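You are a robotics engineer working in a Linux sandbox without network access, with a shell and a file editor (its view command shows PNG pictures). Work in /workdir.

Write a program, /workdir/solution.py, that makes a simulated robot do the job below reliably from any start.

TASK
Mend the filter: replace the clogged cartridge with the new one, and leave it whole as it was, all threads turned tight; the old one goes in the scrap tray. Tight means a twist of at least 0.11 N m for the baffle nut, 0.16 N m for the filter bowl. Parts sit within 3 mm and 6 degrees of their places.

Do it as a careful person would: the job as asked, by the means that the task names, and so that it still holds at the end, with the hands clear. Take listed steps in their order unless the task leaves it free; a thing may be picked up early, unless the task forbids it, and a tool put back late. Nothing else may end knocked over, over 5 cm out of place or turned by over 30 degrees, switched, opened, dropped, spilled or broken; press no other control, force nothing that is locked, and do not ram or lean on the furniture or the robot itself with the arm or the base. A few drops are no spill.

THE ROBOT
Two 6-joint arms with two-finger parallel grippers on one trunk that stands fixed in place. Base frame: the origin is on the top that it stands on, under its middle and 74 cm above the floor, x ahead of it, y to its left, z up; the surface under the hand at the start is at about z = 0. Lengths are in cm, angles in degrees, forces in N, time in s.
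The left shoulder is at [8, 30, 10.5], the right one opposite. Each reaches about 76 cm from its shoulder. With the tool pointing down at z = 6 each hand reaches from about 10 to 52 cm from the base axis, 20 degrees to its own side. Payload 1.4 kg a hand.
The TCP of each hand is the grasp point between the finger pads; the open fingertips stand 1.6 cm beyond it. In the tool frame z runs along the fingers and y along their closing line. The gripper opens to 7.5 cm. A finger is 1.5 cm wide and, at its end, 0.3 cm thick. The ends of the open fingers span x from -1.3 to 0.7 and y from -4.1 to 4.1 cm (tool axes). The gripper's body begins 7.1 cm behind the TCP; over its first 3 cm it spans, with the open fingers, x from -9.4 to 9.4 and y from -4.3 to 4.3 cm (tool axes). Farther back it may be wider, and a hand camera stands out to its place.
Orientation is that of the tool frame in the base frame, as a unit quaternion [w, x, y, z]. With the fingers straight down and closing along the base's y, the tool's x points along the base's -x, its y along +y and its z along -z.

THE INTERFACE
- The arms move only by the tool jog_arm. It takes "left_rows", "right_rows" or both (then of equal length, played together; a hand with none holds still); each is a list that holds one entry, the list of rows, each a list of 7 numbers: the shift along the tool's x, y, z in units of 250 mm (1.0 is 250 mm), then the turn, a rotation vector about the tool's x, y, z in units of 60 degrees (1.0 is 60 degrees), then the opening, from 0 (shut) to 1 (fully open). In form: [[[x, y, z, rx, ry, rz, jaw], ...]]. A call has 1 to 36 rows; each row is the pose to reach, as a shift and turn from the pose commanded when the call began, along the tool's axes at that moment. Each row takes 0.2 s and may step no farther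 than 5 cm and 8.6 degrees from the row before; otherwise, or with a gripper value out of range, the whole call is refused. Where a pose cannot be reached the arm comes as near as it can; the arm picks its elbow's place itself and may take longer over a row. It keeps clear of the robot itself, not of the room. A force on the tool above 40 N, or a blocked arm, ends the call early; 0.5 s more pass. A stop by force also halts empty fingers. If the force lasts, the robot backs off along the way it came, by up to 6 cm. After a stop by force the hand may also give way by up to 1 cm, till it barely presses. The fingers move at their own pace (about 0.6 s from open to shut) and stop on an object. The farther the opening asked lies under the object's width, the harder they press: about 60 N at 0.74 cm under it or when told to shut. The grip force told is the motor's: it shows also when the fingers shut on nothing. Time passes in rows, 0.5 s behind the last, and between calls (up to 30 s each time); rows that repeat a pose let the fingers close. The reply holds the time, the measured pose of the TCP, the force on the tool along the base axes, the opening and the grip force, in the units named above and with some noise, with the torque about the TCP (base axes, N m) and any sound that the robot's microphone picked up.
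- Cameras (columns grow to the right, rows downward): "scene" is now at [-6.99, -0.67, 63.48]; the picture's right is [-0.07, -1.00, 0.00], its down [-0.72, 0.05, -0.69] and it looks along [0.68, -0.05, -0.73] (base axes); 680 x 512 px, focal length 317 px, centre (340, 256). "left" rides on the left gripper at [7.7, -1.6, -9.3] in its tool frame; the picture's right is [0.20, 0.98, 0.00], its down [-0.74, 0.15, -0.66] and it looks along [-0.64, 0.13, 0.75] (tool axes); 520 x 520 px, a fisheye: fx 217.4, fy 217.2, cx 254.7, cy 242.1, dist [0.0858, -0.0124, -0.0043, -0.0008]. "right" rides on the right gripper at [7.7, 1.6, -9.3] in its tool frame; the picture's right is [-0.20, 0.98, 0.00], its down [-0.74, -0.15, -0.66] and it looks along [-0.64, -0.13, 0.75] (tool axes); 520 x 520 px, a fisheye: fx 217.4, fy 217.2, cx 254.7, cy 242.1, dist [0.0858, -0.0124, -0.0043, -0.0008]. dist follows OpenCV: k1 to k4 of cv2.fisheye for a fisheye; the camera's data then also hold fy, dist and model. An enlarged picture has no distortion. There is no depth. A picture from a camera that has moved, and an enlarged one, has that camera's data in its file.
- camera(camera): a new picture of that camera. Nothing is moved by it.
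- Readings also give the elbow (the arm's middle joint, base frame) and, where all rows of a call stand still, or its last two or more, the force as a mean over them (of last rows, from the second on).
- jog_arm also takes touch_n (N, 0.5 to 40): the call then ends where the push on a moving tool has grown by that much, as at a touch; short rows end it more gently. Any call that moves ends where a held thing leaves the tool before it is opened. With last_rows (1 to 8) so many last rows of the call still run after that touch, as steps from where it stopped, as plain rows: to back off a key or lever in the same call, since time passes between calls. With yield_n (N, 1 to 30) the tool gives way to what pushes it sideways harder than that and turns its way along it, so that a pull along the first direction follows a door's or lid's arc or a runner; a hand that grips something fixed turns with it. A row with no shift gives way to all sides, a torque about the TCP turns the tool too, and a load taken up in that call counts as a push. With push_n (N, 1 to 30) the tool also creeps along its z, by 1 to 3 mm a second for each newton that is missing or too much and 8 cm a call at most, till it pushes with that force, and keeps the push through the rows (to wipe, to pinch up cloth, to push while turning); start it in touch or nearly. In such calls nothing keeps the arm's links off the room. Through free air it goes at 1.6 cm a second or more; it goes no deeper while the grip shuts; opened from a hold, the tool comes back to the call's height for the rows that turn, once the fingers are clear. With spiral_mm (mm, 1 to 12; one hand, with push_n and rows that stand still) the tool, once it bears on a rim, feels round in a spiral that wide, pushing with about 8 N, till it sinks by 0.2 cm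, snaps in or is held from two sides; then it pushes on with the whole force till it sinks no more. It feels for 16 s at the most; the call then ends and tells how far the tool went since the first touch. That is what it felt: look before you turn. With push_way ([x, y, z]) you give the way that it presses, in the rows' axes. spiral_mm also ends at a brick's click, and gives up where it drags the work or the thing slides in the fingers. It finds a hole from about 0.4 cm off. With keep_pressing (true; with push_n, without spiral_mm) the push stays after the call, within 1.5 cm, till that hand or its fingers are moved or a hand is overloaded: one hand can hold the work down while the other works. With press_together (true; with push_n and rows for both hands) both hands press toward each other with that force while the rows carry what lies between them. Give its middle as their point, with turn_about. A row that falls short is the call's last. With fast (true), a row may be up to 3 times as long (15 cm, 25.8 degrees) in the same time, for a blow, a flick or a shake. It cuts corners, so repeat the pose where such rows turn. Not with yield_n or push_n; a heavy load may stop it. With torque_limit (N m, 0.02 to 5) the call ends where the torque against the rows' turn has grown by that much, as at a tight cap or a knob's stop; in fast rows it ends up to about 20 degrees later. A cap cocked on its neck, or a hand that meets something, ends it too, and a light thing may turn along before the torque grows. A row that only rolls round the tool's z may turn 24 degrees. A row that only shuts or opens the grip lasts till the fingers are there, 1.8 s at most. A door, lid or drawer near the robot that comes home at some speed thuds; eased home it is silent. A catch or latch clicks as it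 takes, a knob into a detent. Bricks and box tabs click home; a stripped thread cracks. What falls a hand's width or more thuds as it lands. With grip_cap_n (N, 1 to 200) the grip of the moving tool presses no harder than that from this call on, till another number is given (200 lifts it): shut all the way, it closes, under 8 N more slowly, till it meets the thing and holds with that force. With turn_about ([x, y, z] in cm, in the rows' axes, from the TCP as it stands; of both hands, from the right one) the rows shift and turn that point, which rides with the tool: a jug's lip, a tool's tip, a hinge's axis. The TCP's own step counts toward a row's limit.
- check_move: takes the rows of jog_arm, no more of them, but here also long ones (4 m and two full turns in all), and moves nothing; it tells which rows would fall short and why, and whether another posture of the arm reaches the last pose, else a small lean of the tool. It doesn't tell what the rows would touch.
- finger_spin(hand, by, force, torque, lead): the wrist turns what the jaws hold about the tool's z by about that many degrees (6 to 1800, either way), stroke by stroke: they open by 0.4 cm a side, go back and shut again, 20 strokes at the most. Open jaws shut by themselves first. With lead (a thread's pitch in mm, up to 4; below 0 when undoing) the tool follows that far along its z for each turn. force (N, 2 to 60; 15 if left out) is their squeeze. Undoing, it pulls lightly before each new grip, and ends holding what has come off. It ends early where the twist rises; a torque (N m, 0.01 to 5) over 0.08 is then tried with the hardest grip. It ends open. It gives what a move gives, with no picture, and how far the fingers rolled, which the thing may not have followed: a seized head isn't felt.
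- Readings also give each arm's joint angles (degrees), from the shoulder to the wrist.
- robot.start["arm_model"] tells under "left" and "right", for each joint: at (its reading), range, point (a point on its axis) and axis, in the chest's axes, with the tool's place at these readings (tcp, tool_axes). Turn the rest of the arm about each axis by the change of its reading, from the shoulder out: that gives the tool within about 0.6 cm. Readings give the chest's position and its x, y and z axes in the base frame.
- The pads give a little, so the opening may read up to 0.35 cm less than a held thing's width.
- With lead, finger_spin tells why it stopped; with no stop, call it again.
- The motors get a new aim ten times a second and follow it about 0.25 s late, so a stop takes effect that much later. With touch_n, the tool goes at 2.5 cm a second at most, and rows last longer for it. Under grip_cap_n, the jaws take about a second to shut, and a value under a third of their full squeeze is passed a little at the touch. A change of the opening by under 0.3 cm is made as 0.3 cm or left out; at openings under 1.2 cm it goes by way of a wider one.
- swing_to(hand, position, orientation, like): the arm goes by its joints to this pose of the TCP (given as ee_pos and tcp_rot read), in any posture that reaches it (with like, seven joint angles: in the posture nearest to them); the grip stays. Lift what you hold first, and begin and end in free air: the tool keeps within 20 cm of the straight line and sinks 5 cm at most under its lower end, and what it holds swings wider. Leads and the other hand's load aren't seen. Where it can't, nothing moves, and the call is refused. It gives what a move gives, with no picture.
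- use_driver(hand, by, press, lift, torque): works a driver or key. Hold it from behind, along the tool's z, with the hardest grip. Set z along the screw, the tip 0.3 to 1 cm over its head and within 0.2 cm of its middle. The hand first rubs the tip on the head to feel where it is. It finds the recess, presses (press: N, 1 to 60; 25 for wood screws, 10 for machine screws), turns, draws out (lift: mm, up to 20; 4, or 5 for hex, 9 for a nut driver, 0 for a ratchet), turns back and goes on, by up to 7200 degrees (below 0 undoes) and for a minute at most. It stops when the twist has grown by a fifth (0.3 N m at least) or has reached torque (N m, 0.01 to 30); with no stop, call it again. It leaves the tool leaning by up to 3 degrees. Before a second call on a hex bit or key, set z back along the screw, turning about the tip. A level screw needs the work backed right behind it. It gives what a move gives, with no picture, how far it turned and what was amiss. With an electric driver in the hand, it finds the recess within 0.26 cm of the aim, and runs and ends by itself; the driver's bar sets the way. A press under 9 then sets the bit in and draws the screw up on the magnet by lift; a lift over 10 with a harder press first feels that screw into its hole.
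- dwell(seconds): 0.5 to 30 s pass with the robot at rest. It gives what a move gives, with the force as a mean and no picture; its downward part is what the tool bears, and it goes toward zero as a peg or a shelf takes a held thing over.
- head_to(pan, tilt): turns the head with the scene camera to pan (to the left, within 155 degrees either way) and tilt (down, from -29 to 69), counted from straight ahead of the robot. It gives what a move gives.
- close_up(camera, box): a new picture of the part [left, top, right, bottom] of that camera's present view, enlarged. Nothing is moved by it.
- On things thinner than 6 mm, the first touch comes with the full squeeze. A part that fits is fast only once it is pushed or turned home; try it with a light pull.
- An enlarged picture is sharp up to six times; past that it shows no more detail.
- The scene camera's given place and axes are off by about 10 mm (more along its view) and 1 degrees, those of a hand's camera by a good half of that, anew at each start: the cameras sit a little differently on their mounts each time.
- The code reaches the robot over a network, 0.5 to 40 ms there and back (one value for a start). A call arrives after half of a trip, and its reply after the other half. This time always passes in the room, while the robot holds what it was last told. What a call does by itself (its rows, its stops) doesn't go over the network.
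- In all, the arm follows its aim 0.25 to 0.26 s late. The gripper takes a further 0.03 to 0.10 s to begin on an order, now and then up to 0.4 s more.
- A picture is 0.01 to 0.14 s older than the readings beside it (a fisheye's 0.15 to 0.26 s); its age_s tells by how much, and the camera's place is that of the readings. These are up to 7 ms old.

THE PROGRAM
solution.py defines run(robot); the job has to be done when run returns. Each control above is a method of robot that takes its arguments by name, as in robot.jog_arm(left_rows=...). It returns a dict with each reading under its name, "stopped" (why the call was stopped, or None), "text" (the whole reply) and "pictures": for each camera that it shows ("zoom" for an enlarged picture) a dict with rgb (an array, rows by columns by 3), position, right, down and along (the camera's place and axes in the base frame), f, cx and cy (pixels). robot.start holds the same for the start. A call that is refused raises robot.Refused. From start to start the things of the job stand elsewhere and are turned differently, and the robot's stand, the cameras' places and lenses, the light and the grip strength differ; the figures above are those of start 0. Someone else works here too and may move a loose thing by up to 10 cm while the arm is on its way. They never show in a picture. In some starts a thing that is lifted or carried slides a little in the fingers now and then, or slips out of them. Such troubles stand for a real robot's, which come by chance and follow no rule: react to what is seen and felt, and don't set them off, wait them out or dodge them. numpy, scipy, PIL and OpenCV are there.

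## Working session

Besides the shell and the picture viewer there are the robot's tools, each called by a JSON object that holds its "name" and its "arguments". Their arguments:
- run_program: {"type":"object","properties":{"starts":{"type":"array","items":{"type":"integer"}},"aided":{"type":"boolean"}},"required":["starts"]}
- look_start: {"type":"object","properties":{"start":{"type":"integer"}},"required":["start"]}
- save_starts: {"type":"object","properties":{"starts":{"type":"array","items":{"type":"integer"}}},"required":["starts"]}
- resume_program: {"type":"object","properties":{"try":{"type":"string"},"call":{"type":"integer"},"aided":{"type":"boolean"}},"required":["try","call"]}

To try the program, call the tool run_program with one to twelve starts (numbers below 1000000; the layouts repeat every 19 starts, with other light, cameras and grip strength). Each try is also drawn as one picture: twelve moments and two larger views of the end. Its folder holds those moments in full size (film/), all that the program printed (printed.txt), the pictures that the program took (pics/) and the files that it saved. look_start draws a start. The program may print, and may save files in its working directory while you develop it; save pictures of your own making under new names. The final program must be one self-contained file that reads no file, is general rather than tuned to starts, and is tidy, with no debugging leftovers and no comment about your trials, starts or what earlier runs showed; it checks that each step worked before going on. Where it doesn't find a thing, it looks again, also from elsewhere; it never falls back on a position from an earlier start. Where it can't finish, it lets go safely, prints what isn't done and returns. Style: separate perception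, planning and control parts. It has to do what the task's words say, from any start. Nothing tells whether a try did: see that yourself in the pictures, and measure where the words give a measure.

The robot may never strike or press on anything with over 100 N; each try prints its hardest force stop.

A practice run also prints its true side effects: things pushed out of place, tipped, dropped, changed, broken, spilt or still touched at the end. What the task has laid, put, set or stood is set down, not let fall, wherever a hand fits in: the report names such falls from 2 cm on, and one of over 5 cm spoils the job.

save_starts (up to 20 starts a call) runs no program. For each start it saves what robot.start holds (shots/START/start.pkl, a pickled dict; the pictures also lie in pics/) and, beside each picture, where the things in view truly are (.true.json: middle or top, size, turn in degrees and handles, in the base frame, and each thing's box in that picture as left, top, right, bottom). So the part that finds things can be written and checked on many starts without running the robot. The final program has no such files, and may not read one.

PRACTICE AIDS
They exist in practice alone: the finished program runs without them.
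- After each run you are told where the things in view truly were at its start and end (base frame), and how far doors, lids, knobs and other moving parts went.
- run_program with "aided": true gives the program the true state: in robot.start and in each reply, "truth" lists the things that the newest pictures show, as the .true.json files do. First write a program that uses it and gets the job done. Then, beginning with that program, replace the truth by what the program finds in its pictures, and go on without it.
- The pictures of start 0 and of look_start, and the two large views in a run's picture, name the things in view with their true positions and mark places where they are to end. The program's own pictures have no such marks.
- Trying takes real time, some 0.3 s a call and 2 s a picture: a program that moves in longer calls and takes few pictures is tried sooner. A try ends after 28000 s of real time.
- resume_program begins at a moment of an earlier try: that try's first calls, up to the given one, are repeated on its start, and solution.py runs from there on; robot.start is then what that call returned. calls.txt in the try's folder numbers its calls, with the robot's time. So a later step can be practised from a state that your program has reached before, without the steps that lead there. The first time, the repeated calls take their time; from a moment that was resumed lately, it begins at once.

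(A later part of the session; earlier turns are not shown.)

```bash
cd /workdir; cat src/d_plan.py src/e_hand.py
```

```text
STUD_TOP = 9.5
HEAD_BOXES = np.array([(3.65, 3.65, 1.9), (2.6, 2.6, 5.0), (1.4, 4.2, 4.4), (0.3, 0.3, STUD_TOP)])   # half x, half y, top
LEANS = (20, 28, 36)
HOVER = 1.0             # the gap under a part or a fingertip before it comes down


def gripper_points(side, opening):
    """Points on the fingers, their racks, the wrist and the camera, in the tool frame."""
    def solid(near, far, sections):
        return [(x, y, z) for x0, x1, y0, y1, z in np.linspace(near, far, sections)
                for x in np.linspace(x0, x1, int((x1 - x0) / 1.5) + 2)
                for y in np.linspace(y0, y1, int(abs(y1 - y0) / 1.5) + 2)]

    half = opening / 2
    rack, lens = max(half + 2.7, 7 - half), -1.6 if side == "left" else 1.6
    points = []
    for sign in (-1, 1):
        points += solid((-0.6, 0.7, sign * half, sign * (half + 0.35), 1.6),
                        (-9.5, 0.7, sign * half, sign * (half + 2.7), -5.4), 7)
    points += solid((-9.5, 0.7, -rack, rack, -5.8), (-9.5, 0.7, -rack, rack, -7.1), 2)
    points += solid((-7.4, -1.4, -3, 3, -9), (-7.4, -1.4, -3, 3, -24), 6)
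    points += solid((6, 9.4, lens - 1.6, lens + 1.6, -7.7), (6, 9.4, lens - 1.6, lens + 1.6, -11), 3)
    return np.vstack([points, np.linspace((-1, 0, -12), (7, lens, -9.3), 6)])


def opening_for(part):
    return min(part.width + 2.2, FULL_OPENING)


def nominal_hold(part, lean):
    """The part's pose in the tool frame when it is gripped upright at this lean."""
    return pose([0, 0, part.depth]) @ inverse(tool_pose(part.hold * UP, 0, lean))


def holding(hold, foot, yaw):
    """The tool pose with this yaw that stands a part, so held, upright at foot."""
    return upright(foot, yaw - yaw_of(inverse(hold))) @ inverse(hold)


class Scene:
    """Where the things are that no hand carries, and how far a shape keeps from them."""

    def __init__(self):
        self.places = {part: upright(part.seat * UP) for part in (OLD, NUT, BOWL, GUARD)}

    def foot(self, thing):
        return self.places[thing][:3, 3].copy()

    def is_mounted(self, thing):
        return thing in self.places and is_on_axis(self.foot(thing))

    def is_scrapped(self, part):
        return np.all(np.abs(transform(inverse(self.places[TRAY]), self.foot(part))[:2]) < TRAY_HALF)

    def loose(self):
        """The things that stand about, off the filter."""
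        return [thing for thing in self.places
                if not self.is_mounted(thing) and not (thing is OLD and self.is_scrapped(OLD))]

    def possible_spots(self, thing):
        """Where a thing may stand: near its noted place, or else anywhere about the board or on the filter."""
        spots = plane_grid((0, 0), 13, 28, BOARD_TOP, 1.0 if thing is TRAY else 0.5).reshape(-1, 3)
        spots = spots[np.abs(spots[:, :2]).max(axis=1) > 2.5 + min(thing.radius, 3)]
        spots[np.any(np.abs(spots[:, :2]) > BOARD_HALF, axis=1), 2] = 0
        for other in self.places.keys() - {thing, TRAY}:
            spots = spots[np.linalg.norm(spots - self.foot(other), axis=1) > other.radius]
        if thing in self.places:
            return spots[np.linalg.norm(spots - self.foot(thing), axis=1) < 11]
        if thing is TRAY:
            return spots
        return np.vstack([spots, np.arange(thing.seat, self.top() + 0.2, 0.2)[:, None] * UP])

    @contextmanager
    def supposing(self, part, place):
        """The scene, for a while, with a part at another place; None takes it away."""
        kept = self.places
        self.places = {thing: at for thing, at in {**kept, part: place}.items() if at is not None}
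        yield
        self.places = kept

    def top(self):
        """The height of the filter as far as it is built up."""
        return max([STUD_TOP] + [self.foot(part)[2] + part.height for part in self.places if self.is_mounted(part)])

    def clearance(self, points, ignoring=None):
        """ignoring is a loose part that is about to be touched."""
        x, y, z = points.T
        gaps = [z + 0.8, 0.89 * (11.5 + 0.5 * z - x), np.maximum(34 - np.abs(y), z - 15)]
        gaps += [box_distance(np.abs(points) - box) for box in HEAD_BOXES]
        gaps += [thing.distance(transform(inverse(place), points))
                 for thing, place in self.places.items() if thing is not ignoring]
        return min(gap.min() for gap in gaps)

    def route(self, shape, start, goal):
        """Poses that take the shape from start to goal as low as it safely goes, like a taut string."""
        path = [start] + line(start, goal, 1.5)
        heights = []
        for tool in path:
            points = transform(tool, shape)
            rise = next((rise for rise in np.arange(0, 20, 0.5) if self.clearance(points + rise * UP) > 0.9), 20)
            heights.append(tool[2, 3] + rise + 0.5 * (rise > 0))
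        taut = list(heights)
        for i, j in combinations(range(len(path)), 2):
            taut[i:j + 1] = np.maximum(taut[i:j + 1], np.linspace(heights[i], heights[j], j + 1 - i))
        return [raised(tool, height - tool[2, 3]) for tool, height in zip(path, taut)] + [goal]


class Planner:
    """Chooses hands, grips and places; a merit of 1 means ample room and reach."""

    def __init__(self, scene, arms):
        self.scene, self.arms = scene, arms
        self.failures = []      # the hand, the place and the yaw of approaches that came to nothing

    def has_failed_at(self, foot):
        return any(np.linalg.norm(place - foot) < 2 for _, place, _ in self.failures)

    def best_yaw(self, side, part, hold, foot):
        """The merit and the yaw of the best way to take or leave a part that stands at foot."""
        arm = self.arms[side]
        if is_on_axis(foot):
            tool = holding(hold, foot, arm.heading(foot))
            lift = self.scene.top() + HOVER + part.slack - foot[2]
            return min(1.0, arm.margin(tool), arm.margin(raised(tool, lift))), arm.heading(foot)
        sight = np.linspace(CAMERA, transform(hold, part.height / 2 * UP), 8)
        shape = np.vstack([gripper_points(side, opening_for(part)), sight])
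        options = []
        for swing in range(-90, 91, 15):
            yaw = arm.heading(foot) + swing
            tool = holding(hold, foot, yaw)
            points = transform(tool, shape)
            room = min(self.scene.clearance(points + rise * UP, part) for rise in (0, 2, 4, 6))
            failed = sum(hand == side and np.linalg.norm(place - foot) < 2 and abs(angle - yaw) < 20
                         for hand, place, angle in self.failures)
            options.append((min(room / 2, 1.0) - abs(swing) / 900 - 0.3 * failed, yaw, tool))
        best = (-np.inf, None)
        for room, yaw, tool in sorted(options, key=lambda option: -option[0]):
            if room > best[0]:
                merit = min(room, arm.margin(tool), arm.margin(raised(tool, part.height + 2)))
                best = max(best, (merit, yaw), key=lambda option: option[0])
        return best

    def choose(self, part, feet, favourite="left"):
        """The merit, the hand and the lean that serve the part best at all of these places."""
        best = (-np.inf, None, None)
        for side, lean in product(sorted(self.arms, key=lambda side: side != favourite), LEANS):
            cost = (lean - LEANS[0]) / 100 + 0.2 * (side != favourite)
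            if 1 - cost > best[0]:
                merit = min(self.best_yaw(side, part, nominal_hold(part, lean), foot)[0] for foot in feet)
                best = max(best, (merit - cost, side, lean), key=lambda option: option[0])
        return best

    def hindrance(self, part, feet):
        """The loose part that is best moved aside for a hand to get at this one, if any."""
        best = (self.choose(part, feet)[0] + 0.2, None)
        for other in self.scene.loose():
            if other not in (part, TRAY):
                merit = self.choose(other, [self.scene.foot(other)])[0]
                with self.scene.supposing(other, None):
                    merit = min(merit, self.choose(part, feet)[0])
                best = max(best, (merit, other), key=lambda option: option[0])
        return best[1]

    def parking_spot(self, side, part, hold):
        """A free spot on the board that this hand reaches and that leaves the other parts within reach."""
        scene = self.scene
        spots = plane_grid((-0.5, 0), 7, 21, BOARD_TOP, 1.75).reshape(-1, 3)
        room = [(np.hypot(*spots.T[:2]) - HEAD_BOXES[0, 0] - part.radius) / (4.5 + 0.3 * part.height),
                (np.hypot(*(spots - self.arms[side].points[0]).T[:2]) - 17) / 8]
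        room += [0.3 + np.linalg.norm(spots - place, axis=1) / 8 for _, place, _ in self.failures]
        for thing in scene.loose():
            beside = transform(inverse(scene.places[thing]), spots + UP)
            inside = thing is TRAY and np.all(np.abs(beside[:, :2]) < TRAY_HALF, axis=1)
            gap = np.where(inside, 0, thing.distance(beside)) - part.radius
            room.append(gap / (3.5 + 0.35 * max(part.height, thing.height)))
        rank = np.minimum(np.min(room, axis=0), 1) - np.linalg.norm(spots - (-2, 9, 0), axis=1) / 200
        errands = [(OLD, self.tray_spot()) if thing is TRAY else (thing, scene.foot(thing)) for thing in scene.loose()]

        def access():
            return np.array([self.choose(other, [foot])[0] for other, foot in errands])

        best, unhindered = (-np.inf, None), access()
        for k in np.argsort(-rank)[:90]:
            if rank[k] < best[0]:
                break
            merit = min(rank[k], self.best_yaw(side, part, hold, spots[k])[0])
            if merit > best[0]:
                with scene.supposing(part, pose(spots[k])):
                    merit = min(merit, 1.1 + (access() - unhindered).min(initial=0))
            best = max(best, (merit, spots[k]), key=lambda option: option[0])
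        return best[1]

    def tray_spot(self):
        return self.scene.foot(TRAY) + TRAY_FLOOR * UP


def seating_offsets(yaw):
    """Small level shifts to try a part at, the likeliest first; errors are greatest along the hand's yaw."""
    grid = [(0.15 * (i + j % 2 / 2), 0.13 * j, 0) for i in range(-4, 5) for j in range(-3, 4)]
    return transform(upright((0, 0, 0), yaw), sorted(grid, key=lambda shift: np.hypot(shift[0], 1.5 * shift[1]))[:27])



# ----------------------------------------------------------------- control

CONTACT = 4.0           # N that a resting tool reads only when it presses on something


class Link:
    """Calls the robot and keeps its latest readings."""

    def __init__(self, robot):
        self.robot = robot
        self.readings = dict(robot.start)
        self.sounds = set()

    def call(self, control, **arguments):
        try:
            reply = getattr(self.robot, control)(**arguments)
        except self.robot.Refused as refusal:
            raise Setback(f"the robot refused a call ({refusal})") from refusal
        self.readings.update(reply)
        self.sounds.update(re.findall(r"heard: (\w+)", reply["text"]))
        return reply

    def picture(self, camera, box=None):
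        if box is None:
            return self.call("camera", camera=camera)["pictures"][camera]
        return self.call("close_up", camera=camera, box=[int(edge) for edge in box])["pictures"]["zoom"]

    def jog(self, plans, rest=2, **options):
        """Sends each hand through its poses (as it would read them) and lets it rest so many rows."""
        rows = {f"{hand.side}_rows": [hand.rows(poses + poses[-1:] * rest)] for hand, poses in plans.items()}
        reply = self.call("jog_arm", **rows, **options)
        for hand, poses in plans.items():
            hand.moves += 1
            hand.aim = hand.read_pose() if reply["stopped"] else poses[-1]
            debug_play(hand, poses, reply, options)
        return reply


class Hand:
    """One arm, steered by where its camera says the tool truly is."""

    def __init__(self, link, side, board):
        self.link, self.side = link, side
        self.from_base = inverse(board)
        start = link.robot.start
        chest = pose(start["chest position"], np.array(start["chest axes"]).T)
        self.arm = Kinematics(start["arm_model"][side], self.from_base @ chest)
        self.error = PoseError()
        self.moves = 0
        self.opening = FULL_OPENING
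        self.mount = inverse(self.read_pose()) @ self.from_base @ View(start["pictures"][side]).told
        self.board_colour = None
        self.aim = self.read_pose()
        self.load = None        # the part in the fingers
        self.hold = None        # its pose in the tool frame

    def reading(self, name):
        return self.link.readings[f"{self.side}_{name}"]

    def joints(self):
        return np.radians(self.reading("joint angles"))[Kinematics.MOVING]

    def read_pose(self):
        w, x, y, z = self.reading("tcp_rot")
        return self.from_base @ pose(self.reading("ee_pos"), Rotation.from_quat([x, y, z, w]).as_matrix())

    def posture(self, joints=None):
        return Posture.of(self.arm, self.joints() if joints is None else joints, self.moves)

    def pose(self):
        """Where the tool truly is."""
        return nudged(self.read_pose(), self.error.predict(self.posture()))

    def foot(self):
        """Where the foot of the held part is."""
        return (self.pose() @ self.hold)[:3, 3]

    def shape(self):
        """Points on the gripper and on the held part, also as low as that could slide."""
        points = gripper_points(self.side, max(self.reading("gripper_width"), self.opening))
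        if self.load is None:
            return points
        rims = transform(self.hold, self.load.rims())
        return np.vstack([points, rims, rims - self.load.slack * UP @ self.pose()[:3, :3]])

    def view(self):
        view = View(self.link.picture(self.side), self.pose() @ self.mount)
        view.hide_fingers(self.pose(), self.reading("gripper_width"))
        view.board_colour = self.board_colour
        return view

    def is_calibrated(self):
        """Whether two views of the board have agreed on where the tool is."""
        return len(self.error.fixes) > 1

    def look(self):
        """Takes a picture and learns from the board's edges in it where the tool truly is."""
        view = self.view()
        was_rough = not self.is_calibrated()
        covariance = locate_camera(view, was_rough)
        tool = view.pose @ inverse(self.mount)
        debug_fix(self, tool, covariance)
        agrees = np.linalg.norm((tool - self.pose())[:3, 3]) < 1.2
        if covariance is not None and (agrees or was_rough):
            if not agrees:
                self.error = PoseError()
            lever = np.eye(6)
            lever[:3, 3:] = -cross_matrix(tool[:3, 3] - view.pose[:3, 3])
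            noise = lever @ covariance @ lever.T + np.diag([0.015] * 3 + [0.001] * 3) ** 2
            self.error.learn(Fix(self.posture(), np.eye(6), difference(tool, self.read_pose()), noise))
            if was_rough:
                view.board_colour = self.board_colour = view.measure_board_colour()
        view.pose = self.pose() @ self.mount
        return view

    def correct(self, seen, truly):
        """Learns from a point that is seen beside its true place how far off the tool lies sideways."""
        tool, posture = self.pose(), self.posture()
        across = tool[:3, 1]
        slopes = np.r_[across, np.cross(seen - tool[:3, 3], across)][None]
        self.error.learn(Fix(posture, slopes, slopes @ self.error.predict(posture) + across @ (truly - seen), 0.07 ** 2))

    def look_past_load(self):
        view = self.look()
        view.hide(transform(self.pose() @ self.hold, self.load.rims()))
        return view

    def check_hold(self):
        """Looks whether the held part has slid in the fingers; returns how far it has in all."""
        part = self.load
        slide = slide_of(self.look(), part, self.pose() @ self.hold)
        if slide is not None and slide > 0.25:
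            self.hold = inverse(self.pose()) @ raised(self.pose() @ self.hold, -slide)
        return transform(inverse(self.hold), (0, 0, part.depth))[2] - part.hold

    def calibrate_mount(self):
        mount = find_camera_mount(View(self.link.picture(self.side, (135, 150, 375, 290)), self.mount))
        debug("mount", None if mount is None else (mount - self.mount)[:3, 3].round(2))
        if mount is not None:
            self.mount = mount
        return mount is not None

    def rows(self, poses):
        steps = [inverse(self.aim) @ reading for reading in poses]
        return [[*(step[:3, 3] / 25).tolist(), *(np.degrees(rotvec_of(step)) / 60).tolist(),
                 self.opening / FULL_OPENING] for step in steps]

    def move(self, *goals, stride=2.5, loaded=False, rest=2, **options):
        """Moves the tool on straight lines through true poses.

        Unless the tool is loaded, the move also makes up for what it lags behind its last aim.
        """
        if not loaded:
            self.aim = self.read_pose()
        joints = self.joints()
        last = nudged(self.aim, self.error.predict(self.posture(joints)))
        readings = []
        for goal in goals:
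            for tool in line(last, goal, stride):
                for _ in range(2):
                    reading = nudged(tool, -self.error.predict(self.posture(joints)))
                    solved = self.arm.solve(reading, joints)
                    joints = joints if solved is None else solved
                readings.append(reading)
            last = goal
        while True:
            batch, readings = readings[:32], readings[32:]
            reply = self.link.jog({self: batch}, 0 if readings else rest, **options)
            if self.load and self.reading("gripper_width") < self.load.width - 0.6:
                part, self.load = self.load, None
                raise Setback(f"the {part.name} slipped out of the fingers")
            if reply["stopped"] or not readings:
                return reply

    def settle(self, goal, within=0.07):
        """Corrects the tool's pose a few times; returns how far from the goal it stays."""
        for tries_left in range(4, -1, -1):
            miss = difference(goal, self.pose())
            distance = np.linalg.norm(miss[:3])
            if not tries_left or distance < within and np.degrees(np.linalg.norm(miss[3:])) < 1:
                return distance
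            self.move(goal)

    def push(self, way):
        """How hard the resting tool presses in a direction."""
        return -self.from_base[:3, :3] @ self.reading("mean force") @ way

    def creep(self, goal):
        """Goes towards the goal in small steps; true if the tool met something and stopped there."""
        way = unit((goal - self.pose())[:3, 3])
        self.aim = self.read_pose()
        for tool in line(self.pose(), goal, 0.15):
            self.move(tool, stride=0.06, loaded=True)
            if self.push(way) > CONTACT:
                return True
        return False

    def approach(self, goal):
        """Goes to the goal at a slow pace; true if the tool met something and stopped there.

        The joints' friction can pass for a touch, so each stop is tested at rest.
        """
        for touch in (6, 8, 10, 13, 16):
            if not self.move(goal, stride=0.5, touch_n=touch)["stopped"]:
                return False
            if self.creep(line(self.pose(), goal, 0.15)[:3][-1]):
                break
        return True

    def set_jaws(self, opening, force=200):
        self.opening = opening
        self.link.jog({self: [self.aim]}, rest=0, grip_cap_n=force)
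        return self.reading("gripper_width")

    def grasp(self, part, place):
        """Shuts the fingers, which centre it between them, on a part that stands at this place."""
        width = self.set_jaws(0, part.squeeze)
        if not -0.4 < width - part.width < 0.85:
            raise Setback(f"the fingers missed the {part.name}")
        hold = inverse(self.pose()) @ place
        self.load, self.hold = part, pose((0, -transform(hold, part.hold * UP)[1], 0)) @ hold

    def release(self, opening):
        self.load = None
        self.set_jaws(opening)

    def pressing(self, reading, force):
        """The command that presses down with a force near this reading, allowing for what has given way."""
        given = np.clip(self.read_pose()[2, 3] - reading[2, 3], -1.5, 1.0)
        return self.arm.strained(raised(reading, given), self.joints(), -force * UP)
```

```bash
cd /workdir; sed -n 1,290p src/f_job.py
```

```text
@dataclass(frozen=True)
class Thread:
    pitch: float
    turns: float
    torque: float       # N m to tighten it with, well above the least that counts as tight

    def lead(self, degrees):
        return self.pitch * degrees / 360


THREADS = {BOWL: Thread(0.2, 3, 0.28), NUT: Thread(0.1, 6, 0.2)}
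STROKE = 120
NIPPLE = (13.5, 0.3, 1.6)       # the height, and the least and greatest width, of the bowl's drain nipple
DOUBT = 0.15                    # how much better a thing has to show where a mistake is likely
TRIES = 4


def rest_height(part):
    """The height of a part's foot when it is laid on the filter and not yet screwed down."""
    thread = THREADS.get(part)
    return part.seat + (thread.pitch * thread.turns if thread else 0.0)


class Job:
    """The steps of the job, each with its check."""

    def __init__(self, robot):
        self.link = Link(robot)
        self.scene = Scene()
        self.hands = {}
        self.active = None
        self.is_latched = True

    # ---- getting about

    def prepare(self):
        view = View(self.link.robot.start["pictures"]["scene"])
        pan, tilt = self.link.readings["head pan, tilt"]
        for turn in (10, -10, 0, None):
            self.board = find_board(view)
            if self.board is not None:
                break
            if turn is None:
                raise Trouble("the service board is not to be seen")
            self.link.call("head_to", pan=pan + turn, tilt=tilt + 5)
            view = View(self.link.picture("scene"))
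        self.scene_error = inverse(view.told) @ self.board @ view.pose
        self.hands = {side: Hand(self.link, side, self.board) for side in ("left", "right")}
        self.planner = Planner(self.scene, {side: hand.arm for side, hand in self.hands.items()})
        for hand in reversed(self.hands.values()):
            self.calibrate(hand)
        view.board_colour = view.measure_board_colour()
        for thing in (TRAY, NEW):
            self.find(thing, view)

    def calibrate(self, hand):
        """Finds the camera's place on the hand, then the hand's place over the board."""
        sign = 1 if hand.side == "left" else -1
        hand.move(tool_pose(hand.pose()[:3, 3] + (-3, 0, 8), 0, 25))
        for yaw, lean in ((0, 60), (25, 60), (-25, 45), (0, 25), (-25, 25)):
            hand.move(tool_pose(transform(hand.from_base, (37, sign * 30, 30)), sign * yaw, lean))
            if hand.calibrate_mount():
                break
        self.use(hand)
        for x, y, yaw in ((-12, 15, 0), (-6, 14, -20), (-10, 10, -20), (-13, 8, 0), (-4, 16, -35), (-9, 18, 0)):
            hand.move(tool_pose((x, sign * y, 19), sign * yaw, 18))
            hand.look()
            if hand.is_calibrated():
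                return
        raise Trouble(f"the {hand.side} camera does not see the board")

    def use(self, hand):
        """Sends the hand that worked last out of the way, unless it is this one."""
        if self.active not in (hand, None):
            idle = self.active
            sign = 1 if idle.side == "left" else -1
            self.travel(idle, tool_pose(transform(idle.from_base, (30, sign * 37, 23)), 0, 28))
        self.active = hand

    def travel(self, hand, goal):
        for _ in range(2):
            if not hand.move(*self.scene.route(hand.shape(), hand.pose(), goal))["stopped"]:
                return
            hand.move(raised(hand.pose(), 2))
        raise Setback(f"the {hand.side} hand met something on its way")

    # ---- finding things

    def scene_view(self):
        view = View(self.link.picture("scene"))
        view.pose = inverse(self.board) @ view.told @ self.scene_error
        locate_camera(view)
        view.board_colour = view.measure_board_colour()
        return view

    def lookouts(self):
        """Views of the board from one place after another."""
        self.use(None)
        yield self.scene_view()
        for (side, sign), x in product((("left", 1), ("right", -1)), (0, -10)):
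            hand = self.hands[side]
            self.use(hand)
            spot = np.array([x, sign * 13, 19])
            self.travel(hand, tool_pose(spot, hand.arm.heading(spot), 28))
            yield hand.look()

    def search(self, thing, view):
        """Looks for a thing in a view and notes where it is.

        It has to show clearly to overrule a noted place, or where a hand has gone for it in vain.
        """
        stances = [upright((0, 0, 0), yaw) for yaw in (range(0, 180, 15) if thing is TRAY else [0])]
        place, score = search_part(view, thing, stances, self.scene.possible_spots(thing))
        debug_fit("search", self, thing, place, score, view)
        if thing in self.scene.places or self.planner.has_failed_at(place[:3, 3]):
            score -= DOUBT
        if score > thing.score:
            self.scene.places[thing] = place
        return score > thing.score

    def find(self, thing, view):
        """Finds a thing whose place is not known, from other viewpoints too if this view fails."""
        self.scene.places.pop(thing, None)
        if not any(self.search(thing, view) for view in chain([view], self.lookouts())):
            raise Trouble(f"the {thing.name} is not to be found")

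    def sight(self, thing, view):
        """Where a view shows a thing close to its noted place, or None."""
        expected = self.scene.places[thing]
        place, score = fit_part(view, thing, expected, level_spans(thing, expected, 1.0))
        debug_fit("confirm", self, thing, place, score, view)
        return place if score > thing.score else None

    def confirm(self, thing, hand, view=None):
        """Checks from nearby that a thing is where it is expected, and takes note of any small offset."""
        place = self.sight(thing, view or hand.look())
        if place is None:
            return False
        if self.scene.is_mounted(thing):
            hand.correct(*(transform(at, thing.hold * UP) for at in (place, self.scene.places[thing])))
        else:
            self.scene.places[thing] = place
        return True

    def review(self, hand):
        """Takes note of loose things that have gone from their places and show clearly elsewhere."""
        views = hand.look_past_load(), self.scene_view()
        for thing in self.scene.loose():
            if all(self.sight(thing, view) is None for view in views):
                any(self.search(thing, view) for view in views)

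    # ---- taking and leaving parts

    def hover_pose(self, part, tool):
        """The tool pose raised so that the open fingers clear the part, or the whole filter."""
        top = self.scene.top() if self.scene.is_mounted(part) else self.scene.foot(part)[2] + part.height
        return raised(tool, top + HOVER + 1.7 - tool[2, 3])

    def reach_for(self, part, *destinations):
        """Brings the open fingers of a fitting hand round the part; returns that hand and the hold.

        The hand is to reach any destination too, and for a part that has one, others are moved aside.
        """
        for _ in range(8):
            foot = self.scene.foot(part)
            merit, side, lean = self.planner.choose(part, [foot, *destinations])
            if merit < 0.25 and destinations and (other := self.planner.hindrance(part, [foot, *destinations])):
                self.persist(self.move_aside, other)
                continue
            if merit < -0.3:
                break
            hand, hold = self.hands[side], nominal_hold(part, lean)
            yaw = self.planner.best_yaw(side, part, hold, foot)[1]
            debug("PLAN", part.name, side, "lean", lean, "yaw %.0f merit %.2f" % (yaw, merit))
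            if self.come_over(hand, part, hold, yaw) and self.come_down(hand, part, hold, yaw):
                return hand, hold
            self.planner.failures.append((side, foot, yaw))
        raise Trouble(f"no hand can get at the {part.name}")

    def come_over(self, hand, part, hold, yaw):
        """Centres the open fingers over a part; if it is not there, finds it and returns false."""
        self.use(hand)
        hand.opening = opening_for(part)
        for _ in range(2):
            self.travel(hand, self.hover_pose(part, holding(hold, self.scene.foot(part), yaw)))
            view = hand.look()
            if not self.confirm(part, hand, view):
                self.find(part, view)
                return False
        hand.settle(self.hover_pose(part, holding(hold, self.scene.foot(part), yaw)), 0.15)
        return True

    def come_down(self, hand, part, hold, yaw):
        """Lowers the open fingers round a part; if they meet something, raises them and returns false."""
        tool = holding(hold, self.scene.foot(part), yaw)
        if not hand.approach(tool):
            if self.scene.is_mounted(part):
                self.confirm(part, hand)
            if hand.settle(tool) < 0.35:
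                return True
        hand.move(self.hover_pose(part, tool), stride=1.2)
        return False

    def lift(self, hand):
        """Takes the held part up from where it stands, and clear of the filter if it is on it."""
        self.scene.places.pop(hand.load, None)
        height = self.scene.top() - hand.foot()[2] if is_on_axis(hand.foot()) else 0
        hand.move(raised(hand.pose(), max(height, 0) + HOVER), stride=0.8)

    def withdraw(self, hand, part):
        hand.release(opening_for(part))
        hand.move(max(hand.pose(), self.hover_pose(part, hand.pose()), key=lambda tool: tool[2, 3]), stride=1.2)

    def carry_over(self, hand, foot):
        """Carries the held part to hang over a spot; returns the hand's yaw there."""
        self.use(hand)
        yaw = self.planner.best_yaw(hand.side, hand.load, hand.hold, foot)[1]
        self.travel(hand, holding(hand.hold, foot + (HOVER + hand.load.slack) * UP, yaw))
        hand.check_hold()
        return yaw

    def set_down(self, hand, foot, yaw):
        """Lowers the held part till it stands on the spot below, lets go and looks that it stands."""
        part = hand.load
        hand.settle(holding(hand.hold, (*foot[:2], hand.foot()[2]), yaw), 0.2)
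        if not hand.approach(holding(hand.hold, foot + 0.3 * UP, yaw)):
            hand.creep(holding(hand.hold, foot - 0.8 * UP, yaw))
        debug("set down at %.2f" % (hand.foot()[2] - foot[2]))
        if hand.foot()[2] > foot[2] + 1.2:
            self.planner.failures.append((hand.side, foot, yaw))
            raise Setback(f"the {part.name} meets something on its way down")
        self.scene.places[part] = upright((*hand.foot()[:2], foot[2]), yaw_of(hand.pose() @ hand.hold))
        self.withdraw(hand, part)
        view = hand.look()
        if not self.confirm(part, hand, view):
            self.search(part, view)

    def park(self, hand):
        """Stands the held part on a free spot of the board."""
        self.review(hand)
        foot = self.planner.parking_spot(hand.side, hand.load, hand.hold)
        self.set_down(hand, foot, self.carry_over(hand, foot))

    def scrap(self, hand):
        """Stands the held part in the tray."""
        self.review(hand)
        yaw = self.carry_over(hand, self.planner.tray_spot())
        view = hand.look_past_load()
        if not self.confirm(TRAY, hand, view):
            self.find(TRAY, view)
            yaw = self.carry_over(hand, self.planner.tray_spot())
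            self.confirm(TRAY, hand, hand.look_past_load())
        self.set_down(hand, self.planner.tray_spot(), yaw)
        if not self.scene.is_scrapped(OLD):
            raise Setback(f"the {OLD.name} is not in the tray")

    def move_aside(self, part):
        hand, _ = self.reach_for(part)
        hand.grasp(part, self.scene.places[part])
        self.lift(hand)
        self.park(hand)

    def comes_off(self, hand):
        """Lifts the held part a little and looks whether the filter's head stays down."""
        before, start = hand.look(), hand.pose()
        hand.move(raised(start, 1.0), stride=0.25)
        if hand.pose()[2, 3] < start[2, 3] + 0.85:
            hand.move(raised(start, 1.0), stride=0.25)
        rise = head_rise(before, hand.look())
        debug_rise(self, rise)
        if rise > 0.25:
            hand.move(start, stride=0.15)
        return rise <= 0.25

    def take_off(self, part):
        """Takes the outermost part off the filter and parks it, or leaves it in the tray."""
        if not self.scene.is_mounted(part) and (part is not OLD or self.scene.is_scrapped(part)):
            return
        if self.is_latched:
            self.unlatch_guard()
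        hand, hold = self.reach_for(part, *[self.planner.tray_spot()] * (part is OLD))
        if part in THREADS:
            self.unscrew(hand, part, hold)
        else:
            hand.grasp(part, self.scene.places[part])
            if self.scene.is_mounted(part) and not self.comes_off(hand):
                self.is_latched = part is GUARD
                raise Setback(f"the {part.name} does not come off")
```

```bash
cd /workdir; sed -n 290,600p src/f_job.py; cat src/dbg.py
```

```text
                raise Setback(f"the {part.name} does not come off")
        self.lift(hand)
        (self.scrap if part is OLD else self.park)(hand)

    def put_on(self, part):
        """Fetches a part, sets it on the filter and makes it fast."""
        hand, hold = self.reach_for(part, rest_height(part) * UP)
        hand.grasp(part, self.scene.places[part])
        if not self.scene.is_mounted(part) or self.scene.foot(part)[2] > rest_height(part) + 0.3:
            self.lift(hand)
            self.seat(hand)
        if part in THREADS:
            self.screw_on(hand, hold)
        elif part is GUARD:
            self.click_on(hand)
        self.scene.places[part] = upright(part.seat * UP)
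        self.withdraw(hand, part)
        if not any(self.sight(part, look()) is not None for look in (hand.look, self.scene_view)):
            raise Setback(f"the {part.name} is not seen in its place")

    def seat(self, hand):
        """Carries the held part over the filter and lowers it into its place."""
        part, yaw = hand.load, hand.arm.heading(np.zeros(3))
        if part is GUARD:
            yaw = np.clip(yaw_of(inverse(hand.hold)), yaw - STROKE / 2, yaw + STROKE / 2)
        over = (self.scene.top() + HOVER) * UP
        self.travel(hand, holding(hand.hold, over + part.slack * UP, yaw))
        hand.check_hold()
        for count in (3, 7, 27):
            hand.move(holding(hand.hold, over, yaw), stride=1.0)
            if hand.check_hold() > part.slack / 2:
                raise Setback(f"the {part.name} has slid to the fingertips")
            if self.feel_in(hand, seating_offsets(yaw)[:count], yaw):
                self.scene.places[part] = upright(rest_height(part) * UP)
                return
        raise Setback(f"the {part.name} does not go on")

    def feel_in(self, hand, offsets, yaw):
        """Tries the held part at these offsets from the filter's axis; true once it sinks into its place."""
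        low_enough = 0.45
        if hand.load is NUT:    # it sinks so little that the stud's top is felt first, for comparison
            low_enough = self.touch_down(hand, 0.5 * hand.pose()[:3, 1] * (1, 1, 0), yaw) - 0.3
            hand.move(raised(hand.pose(), 0.5), stride=0.3)
        for offset in offsets:
            height = self.touch_down(hand, offset, yaw)
            if height < low_enough:
                return True
            if height < 1.5:
                low_enough = max(low_enough, height - 0.4)
            hand.move(raised(hand.pose(), 0.5), stride=0.3)
        return False

    def touch_down(self, hand, offset, yaw):
        """Lowers the held part over the filter till it bears; returns how far above its place it then is."""
        rest = offset + rest_height(hand.load) * UP
        hand.settle(holding(hand.hold, offset + hand.foot()[2] * UP, yaw), 0.05)
        if hand.foot()[2] < rest[2] + 1.3 or not hand.approach(holding(hand.hold, rest + 1.1 * UP, yaw)):
            hand.creep(holding(hand.hold, rest - 0.8 * UP, yaw))
        debug_seat(self, hand, offset, yaw, rest[2])
        return hand.foot()[2] - rest[2]

    # ---- threads

    def turn(self, hand, hold, yaw, foot, **options):
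        """Turns the tool about the filter's axis to a yaw, while the part's foot goes to a height."""
        start = np.array([yaw_of(hand.pose()), (hand.pose() @ hold)[2, 3]])
        steps = np.linspace(start, (yaw, foot), int(abs(yaw - start[0]) / 7) + 2)[1:]
        return hand.move(*[holding(hold, z * UP, angle) for angle, z in steps], **options)

    def regrip(self, hand, part, hold, yaw, look):
        hand.release(2 * part.radius + 1.2)
        self.turn(hand, hold, yaw, self.scene.foot(part)[2])
        if look:
            self.confirm(part, hand)
            hand.settle(holding(hold, self.scene.foot(part), yaw))
        hand.grasp(part, self.scene.places[part])

    def threaded(self, part, degrees):
        """The height of the part's foot after it is undone by so many more degrees."""
        return np.clip(self.scene.foot(part)[2] + THREADS[part].lead(degrees), part.seat, rest_height(part))

    def unscrew(self, hand, part, hold):
        """Turns the part off its thread stroke by stroke and ends holding it."""
        thread, middle = THREADS[part], hand.arm.heading(np.zeros(3))
        due = (rest_height(part) - self.scene.foot(part)[2]) / thread.lead(1) + 120
        for stroke in range(int(6 * thread.turns) + 6):
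            self.regrip(hand, part, hold, middle - STROKE / 2, look=stroke % 6 < 2)
            is_last = due <= STROKE / 2
            sweep = STROKE / 2 if is_last else STROKE
            foot = self.threaded(part, sweep)
            self.turn(hand, hold, middle - STROKE / 2 + sweep, foot)
            self.scene.places[part] = upright(foot * UP)
            due -= sweep
            if stroke % 6 == 0:
                hand.look()
            if is_last:
                if self.comes_off(hand):
                    return
                due = 300
        raise Trouble(f"the {part.name} does not come off its thread")

    def screw_on(self, hand, hold):
        """Turns the held part down its thread till it is tight."""
        part, middle = hand.load, hand.arm.heading(np.zeros(3))
        thread, drag = THREADS[part], [0.04]
        for stroke in range(int(6 * thread.turns) + 6):
            if stroke:
                self.regrip(hand, part, hold, middle + STROKE / 2, look=stroke % 6 == 1)
            start, grip = yaw_of(hand.pose()), hold if stroke else hand.hold
            reply = self.turn(hand, grip, middle - STROKE / 2, self.threaded(part, -STROKE) - 0.05,
                              torque_limit=thread.torque / 2)
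            twist = hand.reading("torque")[2]
            if not reply["stopped"] and twist < np.median(drag) + thread.torque / 2:
                drag.append(twist)
            elif self.tighten(hand, grip, middle - STROKE / 2 - 10, np.median(drag) + thread.torque):
                debug("TIGHT", part.name, "stroke", stroke, "+%.0f" % (start - yaw_of(hand.pose())), "Tz", hand.reading("torque")[2], "drag %.2f" % np.median(drag))
                if self.scene.foot(part)[2] < (part.seat + rest_height(part)) / 2:
                    return
                break
            self.scene.places[part] = upright(self.threaded(part, yaw_of(hand.pose()) - start) * UP)
            if stroke == 0:
                hand.look()
        self.unscrew(hand, part, hold)
        self.lift(hand)
        raise Setback(f"the {part.name} does not run down its thread")

    @staticmethod
    def tighten(hand, hold, last_yaw, twist):
        """Turns on in small steps till the wrist feels this twist; false if the stroke ends first."""
        foot, yaw = (hand.pose() @ hold)[2, 3], yaw_of(hand.pose())
        while yaw > last_yaw:
            yaw -= 3 if hand.reading("torque")[2] < twist / 2 else 1
            hand.move(holding(hold, foot * UP, yaw), loaded=True)
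            if hand.reading("torque")[2] > twist:
                return True
        return False

    # ---- the guard's catch

    def close_in(self, hand, grip, standoff):
        """Brings a hand from the side to a grip on the filter; false if it meets something first."""
        self.travel(hand, raised(grip @ pose((0, 0, -standoff - 3)), 4))
        self.confirm(GUARD, hand)
        hand.move(raised(grip @ pose((0, 0, -standoff)), 1))
        self.confirm(GUARD, hand)
        if hand.approach(grip):
            return False
        self.confirm(GUARD, hand)
        return hand.settle(grip, 0.1) < 0.4

    def back_out(self, hand, opening):
        hand.release(opening)
        hand.move(raised(hand.pose() @ pose((0, 0, -5)), 1), raised(hand.pose() @ pose((0, 0, -7)), 4))

    def unlatch_guard(self):
        """One hand holds the filter down by its nipple while the other pulls the guard out of its catch."""
        puller, holder = self.hands["left"], self.hands["right"]
        self.use(holder)
        self.link.sounds.clear()
        holder.opening, puller.opening = 3.0, FULL_OPENING
        if (self.close_in(holder, tool_pose(NIPPLE[0] * UP, 110, 72) @ pose((0, 0, -0.3)), 3)
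                and NIPPLE[1] < holder.set_jaws(0, 25) < NIPPLE[2]):
            if self.close_in(puller, tool_pose((GUARD.seat + 4.5) * UP, -70, 58), 5):
                puller.set_jaws(0)
                self.pull_apart(puller, holder)
            self.back_out(puller, FULL_OPENING)
        self.back_out(holder, 3.0)
        self.is_latched = "pop" not in self.link.sounds
        if self.is_latched:
            self.active = puller
            self.use(holder)
            raise Setback("the bowl guard does not come out of its catch")

    def pull_apart(self, puller, holder):
        """Pulls harder and harder till the catch is heard to give, then eases off."""
        grips = {hand: hand.read_pose() for hand in (puller, holder)}
        for pull in np.arange(4, 45, 2):
            reply = self.link.jog({puller: [puller.pressing(grips[puller], -pull)],
                                   holder: [holder.pressing(grips[holder], min(pull + 1, 33))]})
            if "pop" in self.link.sounds or reply["stopped"]:
                break
        debug("PULL", pull, "heard: pop" in reply["text"])
        self.link.jog({hand: [nudged(hand.aim, difference(grip, hand.aim) * k / 10) for k in range(1, 11)]
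                       for hand, grip in grips.items()})

    def click_on(self, hand):
        """Presses the guard down, harder and harder, till its catch is heard."""
        hand.set_jaws(0)
        start = hand.aim = hand.read_pose()
        for push in np.arange(3, 50, 2):
            reply = self.link.jog({hand: [hand.pressing(start, push)]})
            if "snap" in self.link.sounds or reply["stopped"]:
                break
        debug("CLICK", push, "heard: snap" in reply["text"])
        self.link.jog({hand: line(hand.aim, start, 0.2)})
        if "snap" not in self.link.sounds:
            raise Setback("the bowl guard does not click on")

    # ---- setbacks

    def recover(self, part):
        """Frees the hand after a setback and finds out where the part is now."""
        hand = self.active
        if hand is None or self.is_latched and hand.load is None:
            return
        if part in self.scene.places:
            self.withdraw(hand, part)
        elif hand.load:
            self.lift(hand)
            self.park(hand)
        else:
            debug_trouble(self, "lost " + part.name, "SETBACK")
            hand.release(opening_for(part))
            hand.move(raised(hand.pose(), max(part.height, 3)), stride=1.2)
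            self.find(part, hand.look())

    def persist(self, step, part):
        """Does a step, and after a setback does it again."""
        for attempt in range(TRIES):
            try:
                if attempt:
                    self.recover(part)
                debug_step(self, step.__name__, part)
                return step(part)
            except Setback as setback:
                debug_trouble(self, setback, "SETBACK")
                reason = setback
        raise Trouble(reason)

    def stand_clear(self):
        """Puts down what is still held, if it can, and takes the hand away from the work."""
        for hand in self.hands.values():
            if hand.load:
                with suppress(Trouble):
                    self.use(hand)
                    self.recover(hand.load)
        with suppress(Trouble):
            self.use(None)


def run(robot):
    job = Job(robot)
    debug_begin(job)
    steps = [(job.take_off, part) for part in (GUARD, BOWL, NUT, OLD)]
    steps += [(job.put_on, part) for part in (NEW, NUT, BOWL, GUARD)]
    try:
        job.prepare()
        while steps:
            job.persist(*steps[0])
            del steps[0]
    except Trouble as trouble:
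        debug_trouble(job, trouble, "TROUBLE")
        undone = ", ".join(f"{step.__name__.replace('_', ' ')} the {part.name}" for step, part in steps)
        print(f"Stopped because {trouble}. Not done: {undone}.")
    else:
        print("Done: the filter is mended.")
    job.stand_clear()
    debug_step(job, "end", None)


import pickle, time, builtins
def print(*a, **k):
    with open("log.txt", "a") as f: builtins.print(*a, **k, file=f)
    if a and str(a[0]).startswith(("TROUBLE", "SETBACK", "Stopped", "Done")): builtins.print(" ".join(map(str, a))[:110])
def debug_end(job):
    pass
LOG = []
NAMES = {"new cartridge": "cartridge"}
DBG = dict(link=None, verbose=True)
def debug(*a):
    print(*a)
def show(step):
    return "[%.2f %.2f %.2f|%.1f %.1f %.1f]" % (*step[:3], *np.degrees(step[3:]))
def show_pose(m):
    yaw = yaw_of(m)
    t = rotation(np.radians(-yaw) * UP) @ m[:3, 2]
    return "[%.2f %.2f %.2f y%.0f l%.0f s%.0f]" % (*m[:3, 3], yaw, np.degrees(np.arcsin(t[0])), np.degrees(np.arcsin(t[1])))
def true_thing(name):
    link = DBG["link"]
    tr = link.readings.get("truth") or []
    c = next((t["centre"] for t in tr if t["name"] == "filter service board"), None)
    if c is not None: link.origin = np.array([c[0], c[1], 0])
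    for t in tr:
        if t["name"] == NAMES.get(name, name) and "centre" in t:
            return np.array(t["centre"]) - link.origin, t
def true_text(thing, place):
    t = true_thing(thing.name)
    if not t: return ""
    return "ERR %s y%s t%s" % ((transform(place, [0, 0, thing.height / 2]) - t[0]).round(2), t[1]["yaw"], t[1]["tilt"])
def extras(reply):
    keep = [l for l in reply["text"].split("\n") if not l.startswith(("left_", "right_", "chest", "head pan", "left joints", "right joints", "t:", "stops so far"))]
    return " / ".join(keep).replace("the force on the tool changed by as much as was asked", "TOUCH").split("; the commanded")[0] + "".join(" !" + l for l in keep if "heard" in l)
def debug_play(h, poses, reply, options):
    f = reply.get(h.side + "_mean force", h.reading("ft_force"))
    print("  ", h.side[0], "t%.0f" % reply["t"], len(poses), show_pose(h.pose()), "lag", show(difference(h.read_pose(), poses[-1])), "F %.0f %.0f %.1f" % tuple(f), "Tz", h.reading("torque")[2], "w", h.reading("gripper_width"), "%.0f" % h.reading("finger_force"), extras(reply)[:200], "IN " + true_text(h.load, h.pose() @ h.hold) if h.load else "")
def debug_fix(h, tool, cov):
    print("  fix", h.side[0], "FAILED" if cov is None else show(difference(tool, h.pose())) + " sd %.2f" % np.sqrt(np.trace(cov[:3, :3])))
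def record(name, job, view, **more):
    h = job.active
    LOG.append(dict(name=name, rgb=view.rgb, focal=view.focal, centre=view.centre, dist=view.dist, cam=view.pose, hidden=np.packbits(view.hidden), colour=view.board_colour, truth=job.link.readings.get("truth"), origin=getattr(job.link, "origin", None), t=job.link.readings["t"], **more))
    with open("log.pkl", "ab") as f: pickle.dump(LOG.pop(), f)
def debug_fit(what, job, thing, place, score, view):
    print(" ", what.upper(), thing.name, place[:3, 3].round(2), "score %.2f" % score, true_text(thing, place))
    record(what, job, view, part=thing.name, place=place, score=score)
def debug_hold(view, part, expected, place, score):
    print("  HOLD", part.name, "%.2f" % (place - expected)[2, 3], "score %.2f" % score, "expected", true_text(part, expected))
    record("hold", DBG["job"], view, part=part.name, place=place, score=score, expected=expected)
def debug_rise(job, rise):
    t = true_thing("filter head")
    print("  RISE %.2f" % rise, t[0].round(2) if t else "")
def debug_seat(job, hand, offset, yaw, rest):
    back = upright((0, 0, 0), -yaw)
    print("  SEAT", hand.load.name, transform(back, offset)[:2].round(2), "at", transform(back, hand.foot())[:2].round(2), "above rest %.2f" % (hand.foot()[2] - rest), true_text(hand.load, hand.pose() @ hand.hold))
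def debug_begin(job):
    DBG["link"] = job.link; DBG["job"] = job; true_thing("x")
def debug_step(job, what, part):
    t = true_thing("filter head")
    print("STEP", what, part.name if part else "", "t%.0f" % job.link.readings["t"], "cpu %.0f" % time.process_time(), "head", (t[0].round(2), t[1]["yaw"], t[1]["tilt"]) if t else "")
def debug_trouble(job, trouble, word):
    print(word, trouble, "t%.0f" % job.link.readings["t"])
    if not job.hands: return
    for v in ([job.active.view()] if job.active else []) + [job.scene_view()]:
        record("trouble", job, v, part="")
    for n in ("bowl guard", "filter bowl", "baffle nut", "cartridge", "clogged cartridge", "filter head", "scrap tray"):
        t = true_thing(n)
        if t: print("  TRUE", n, t[0].round(1), t[1]["yaw"], t[1]["tilt"])
```

```bash
cd /workdir; ls runs/035*; ls runs/035*/* | head -40; d=$(ls -d runs/035*/*67* 2>/dev/null | head -1); echo $d; cat dev/sum.sh dev/over.sh
```

```text
runs/035_start23:
calls.txt
film
film.png
log.pkl
log.txt
pics
printed.txt
solution.py

runs/035_start39:
calls.txt
film
film.png
log.pkl
log.txt
pics
printed.txt
solution.py

runs/035_start54:
calls.txt
film
film.png
log.pkl
log.txt
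pics
printed.txt
solution.py

runs/035_start59:
calls.txt
film
film.png
log.pkl
log.txt
pics
printed.txt
solution.py

runs/035_start60:
calls.txt
film
film.png
log.pkl
log.txt
pics
printed.txt
solution.py

runs/035_start61:
calls.txt
film
film.png
log.pkl
log.txt
pics
printed.txt
solution.py

runs/035_start62:
calls.txt
film
film.png
log.pkl
log.txt
pics
printed.txt
solution.py

runs/035_start63:
calls.txt
film
film.png
log.pkl
log.txt
pics
printed.txt
solution.py

runs/035_start64:
calls.txt
film
film.png
log.pkl
log.txt
pics
printed.txt
solution.py

runs/035_start65:
calls.txt
film
film.png
log.pkl
log.txt
pics
printed.txt
solution.py

runs/035_start66:
calls.txt
film
film.png
log.pkl
log.txt
pics
printed.txt
solution.py

runs/035_start67:
calls.txt
film
film.png
log.pkl
log.txt
pics
printed.txt
solution.py
runs/035_start23/calls.txt
runs/035_start23/film.png
runs/035_start23/log.pkl
runs/035_start23/log.txt
runs/035_start23/printed.txt
runs/035_start23/solution.py
runs/035_start39/calls.txt
runs/035_start39/film.png
runs/035_start39/log.pkl
runs/035_start39/log.txt
runs/035_start39/printed.txt
runs/035_start39/solution.py
runs/035_start54/calls.txt
runs/035_start54/film.png
runs/035_start54/log.pkl
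runs/035_start54/log.txt
runs/035_start54/printed.txt
runs/035_start54/solution.py
runs/035_start59/calls.txt
runs/035_start59/film.png
runs/035_start59/log.pkl
runs/035_start59/log.txt
runs/035_start59/printed.txt
runs/035_start59/solution.py
runs/035_start60/calls.txt
runs/035_start60/film.png
runs/035_start60/log.pkl
runs/035_start60/log.txt
runs/035_start60/printed.txt
runs/035_start60/solution.py
runs/035_start61/calls.txt
runs/035_start61/film.png
runs/035_start61/log.pkl
runs/035_start61/log.txt
runs/035_start61/printed.txt
runs/035_start61/solution.py
runs/035_start62/calls.txt
runs/035_start62/film.png
runs/035_start62/log.pkl
runs/035_start62/log.txt

#!/bin/bash
for d in /workdir/runs/$1*; do echo "== $(basename $d)"; grep -E "$2" $d/log.txt | cut -c1-${3:-170}; done
#!/bin/bash
for d in /workdir/runs/$1*; do echo "$(basename $d) $(grep -E '^(PULL|CLICK|TIGHT)' $d/log.txt | sed -E 's/filter |baffle |stroke |TIGHT |drag //g; s/ True//' | tr '\n' ';') seats: $(grep SEAT $d/log.txt | awk '{print $3}' | uniq -c | awk '{printf "%s ",$1}') slides: $(grep HOLD $d/log.txt | awk '$4<-0.22{printf "%s%s ",$3,$4}') low: $(grep HOLD $d/log.txt | awk '$6<0.3{printf "%s%s ",$3,$6}') search: $(grep -c SEARCH $d/log.txt) setb: $(grep -c SETBACK $d/log.txt) $(grep 'STEP end' $d/log.txt | awk '{print $3}')"; done
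```

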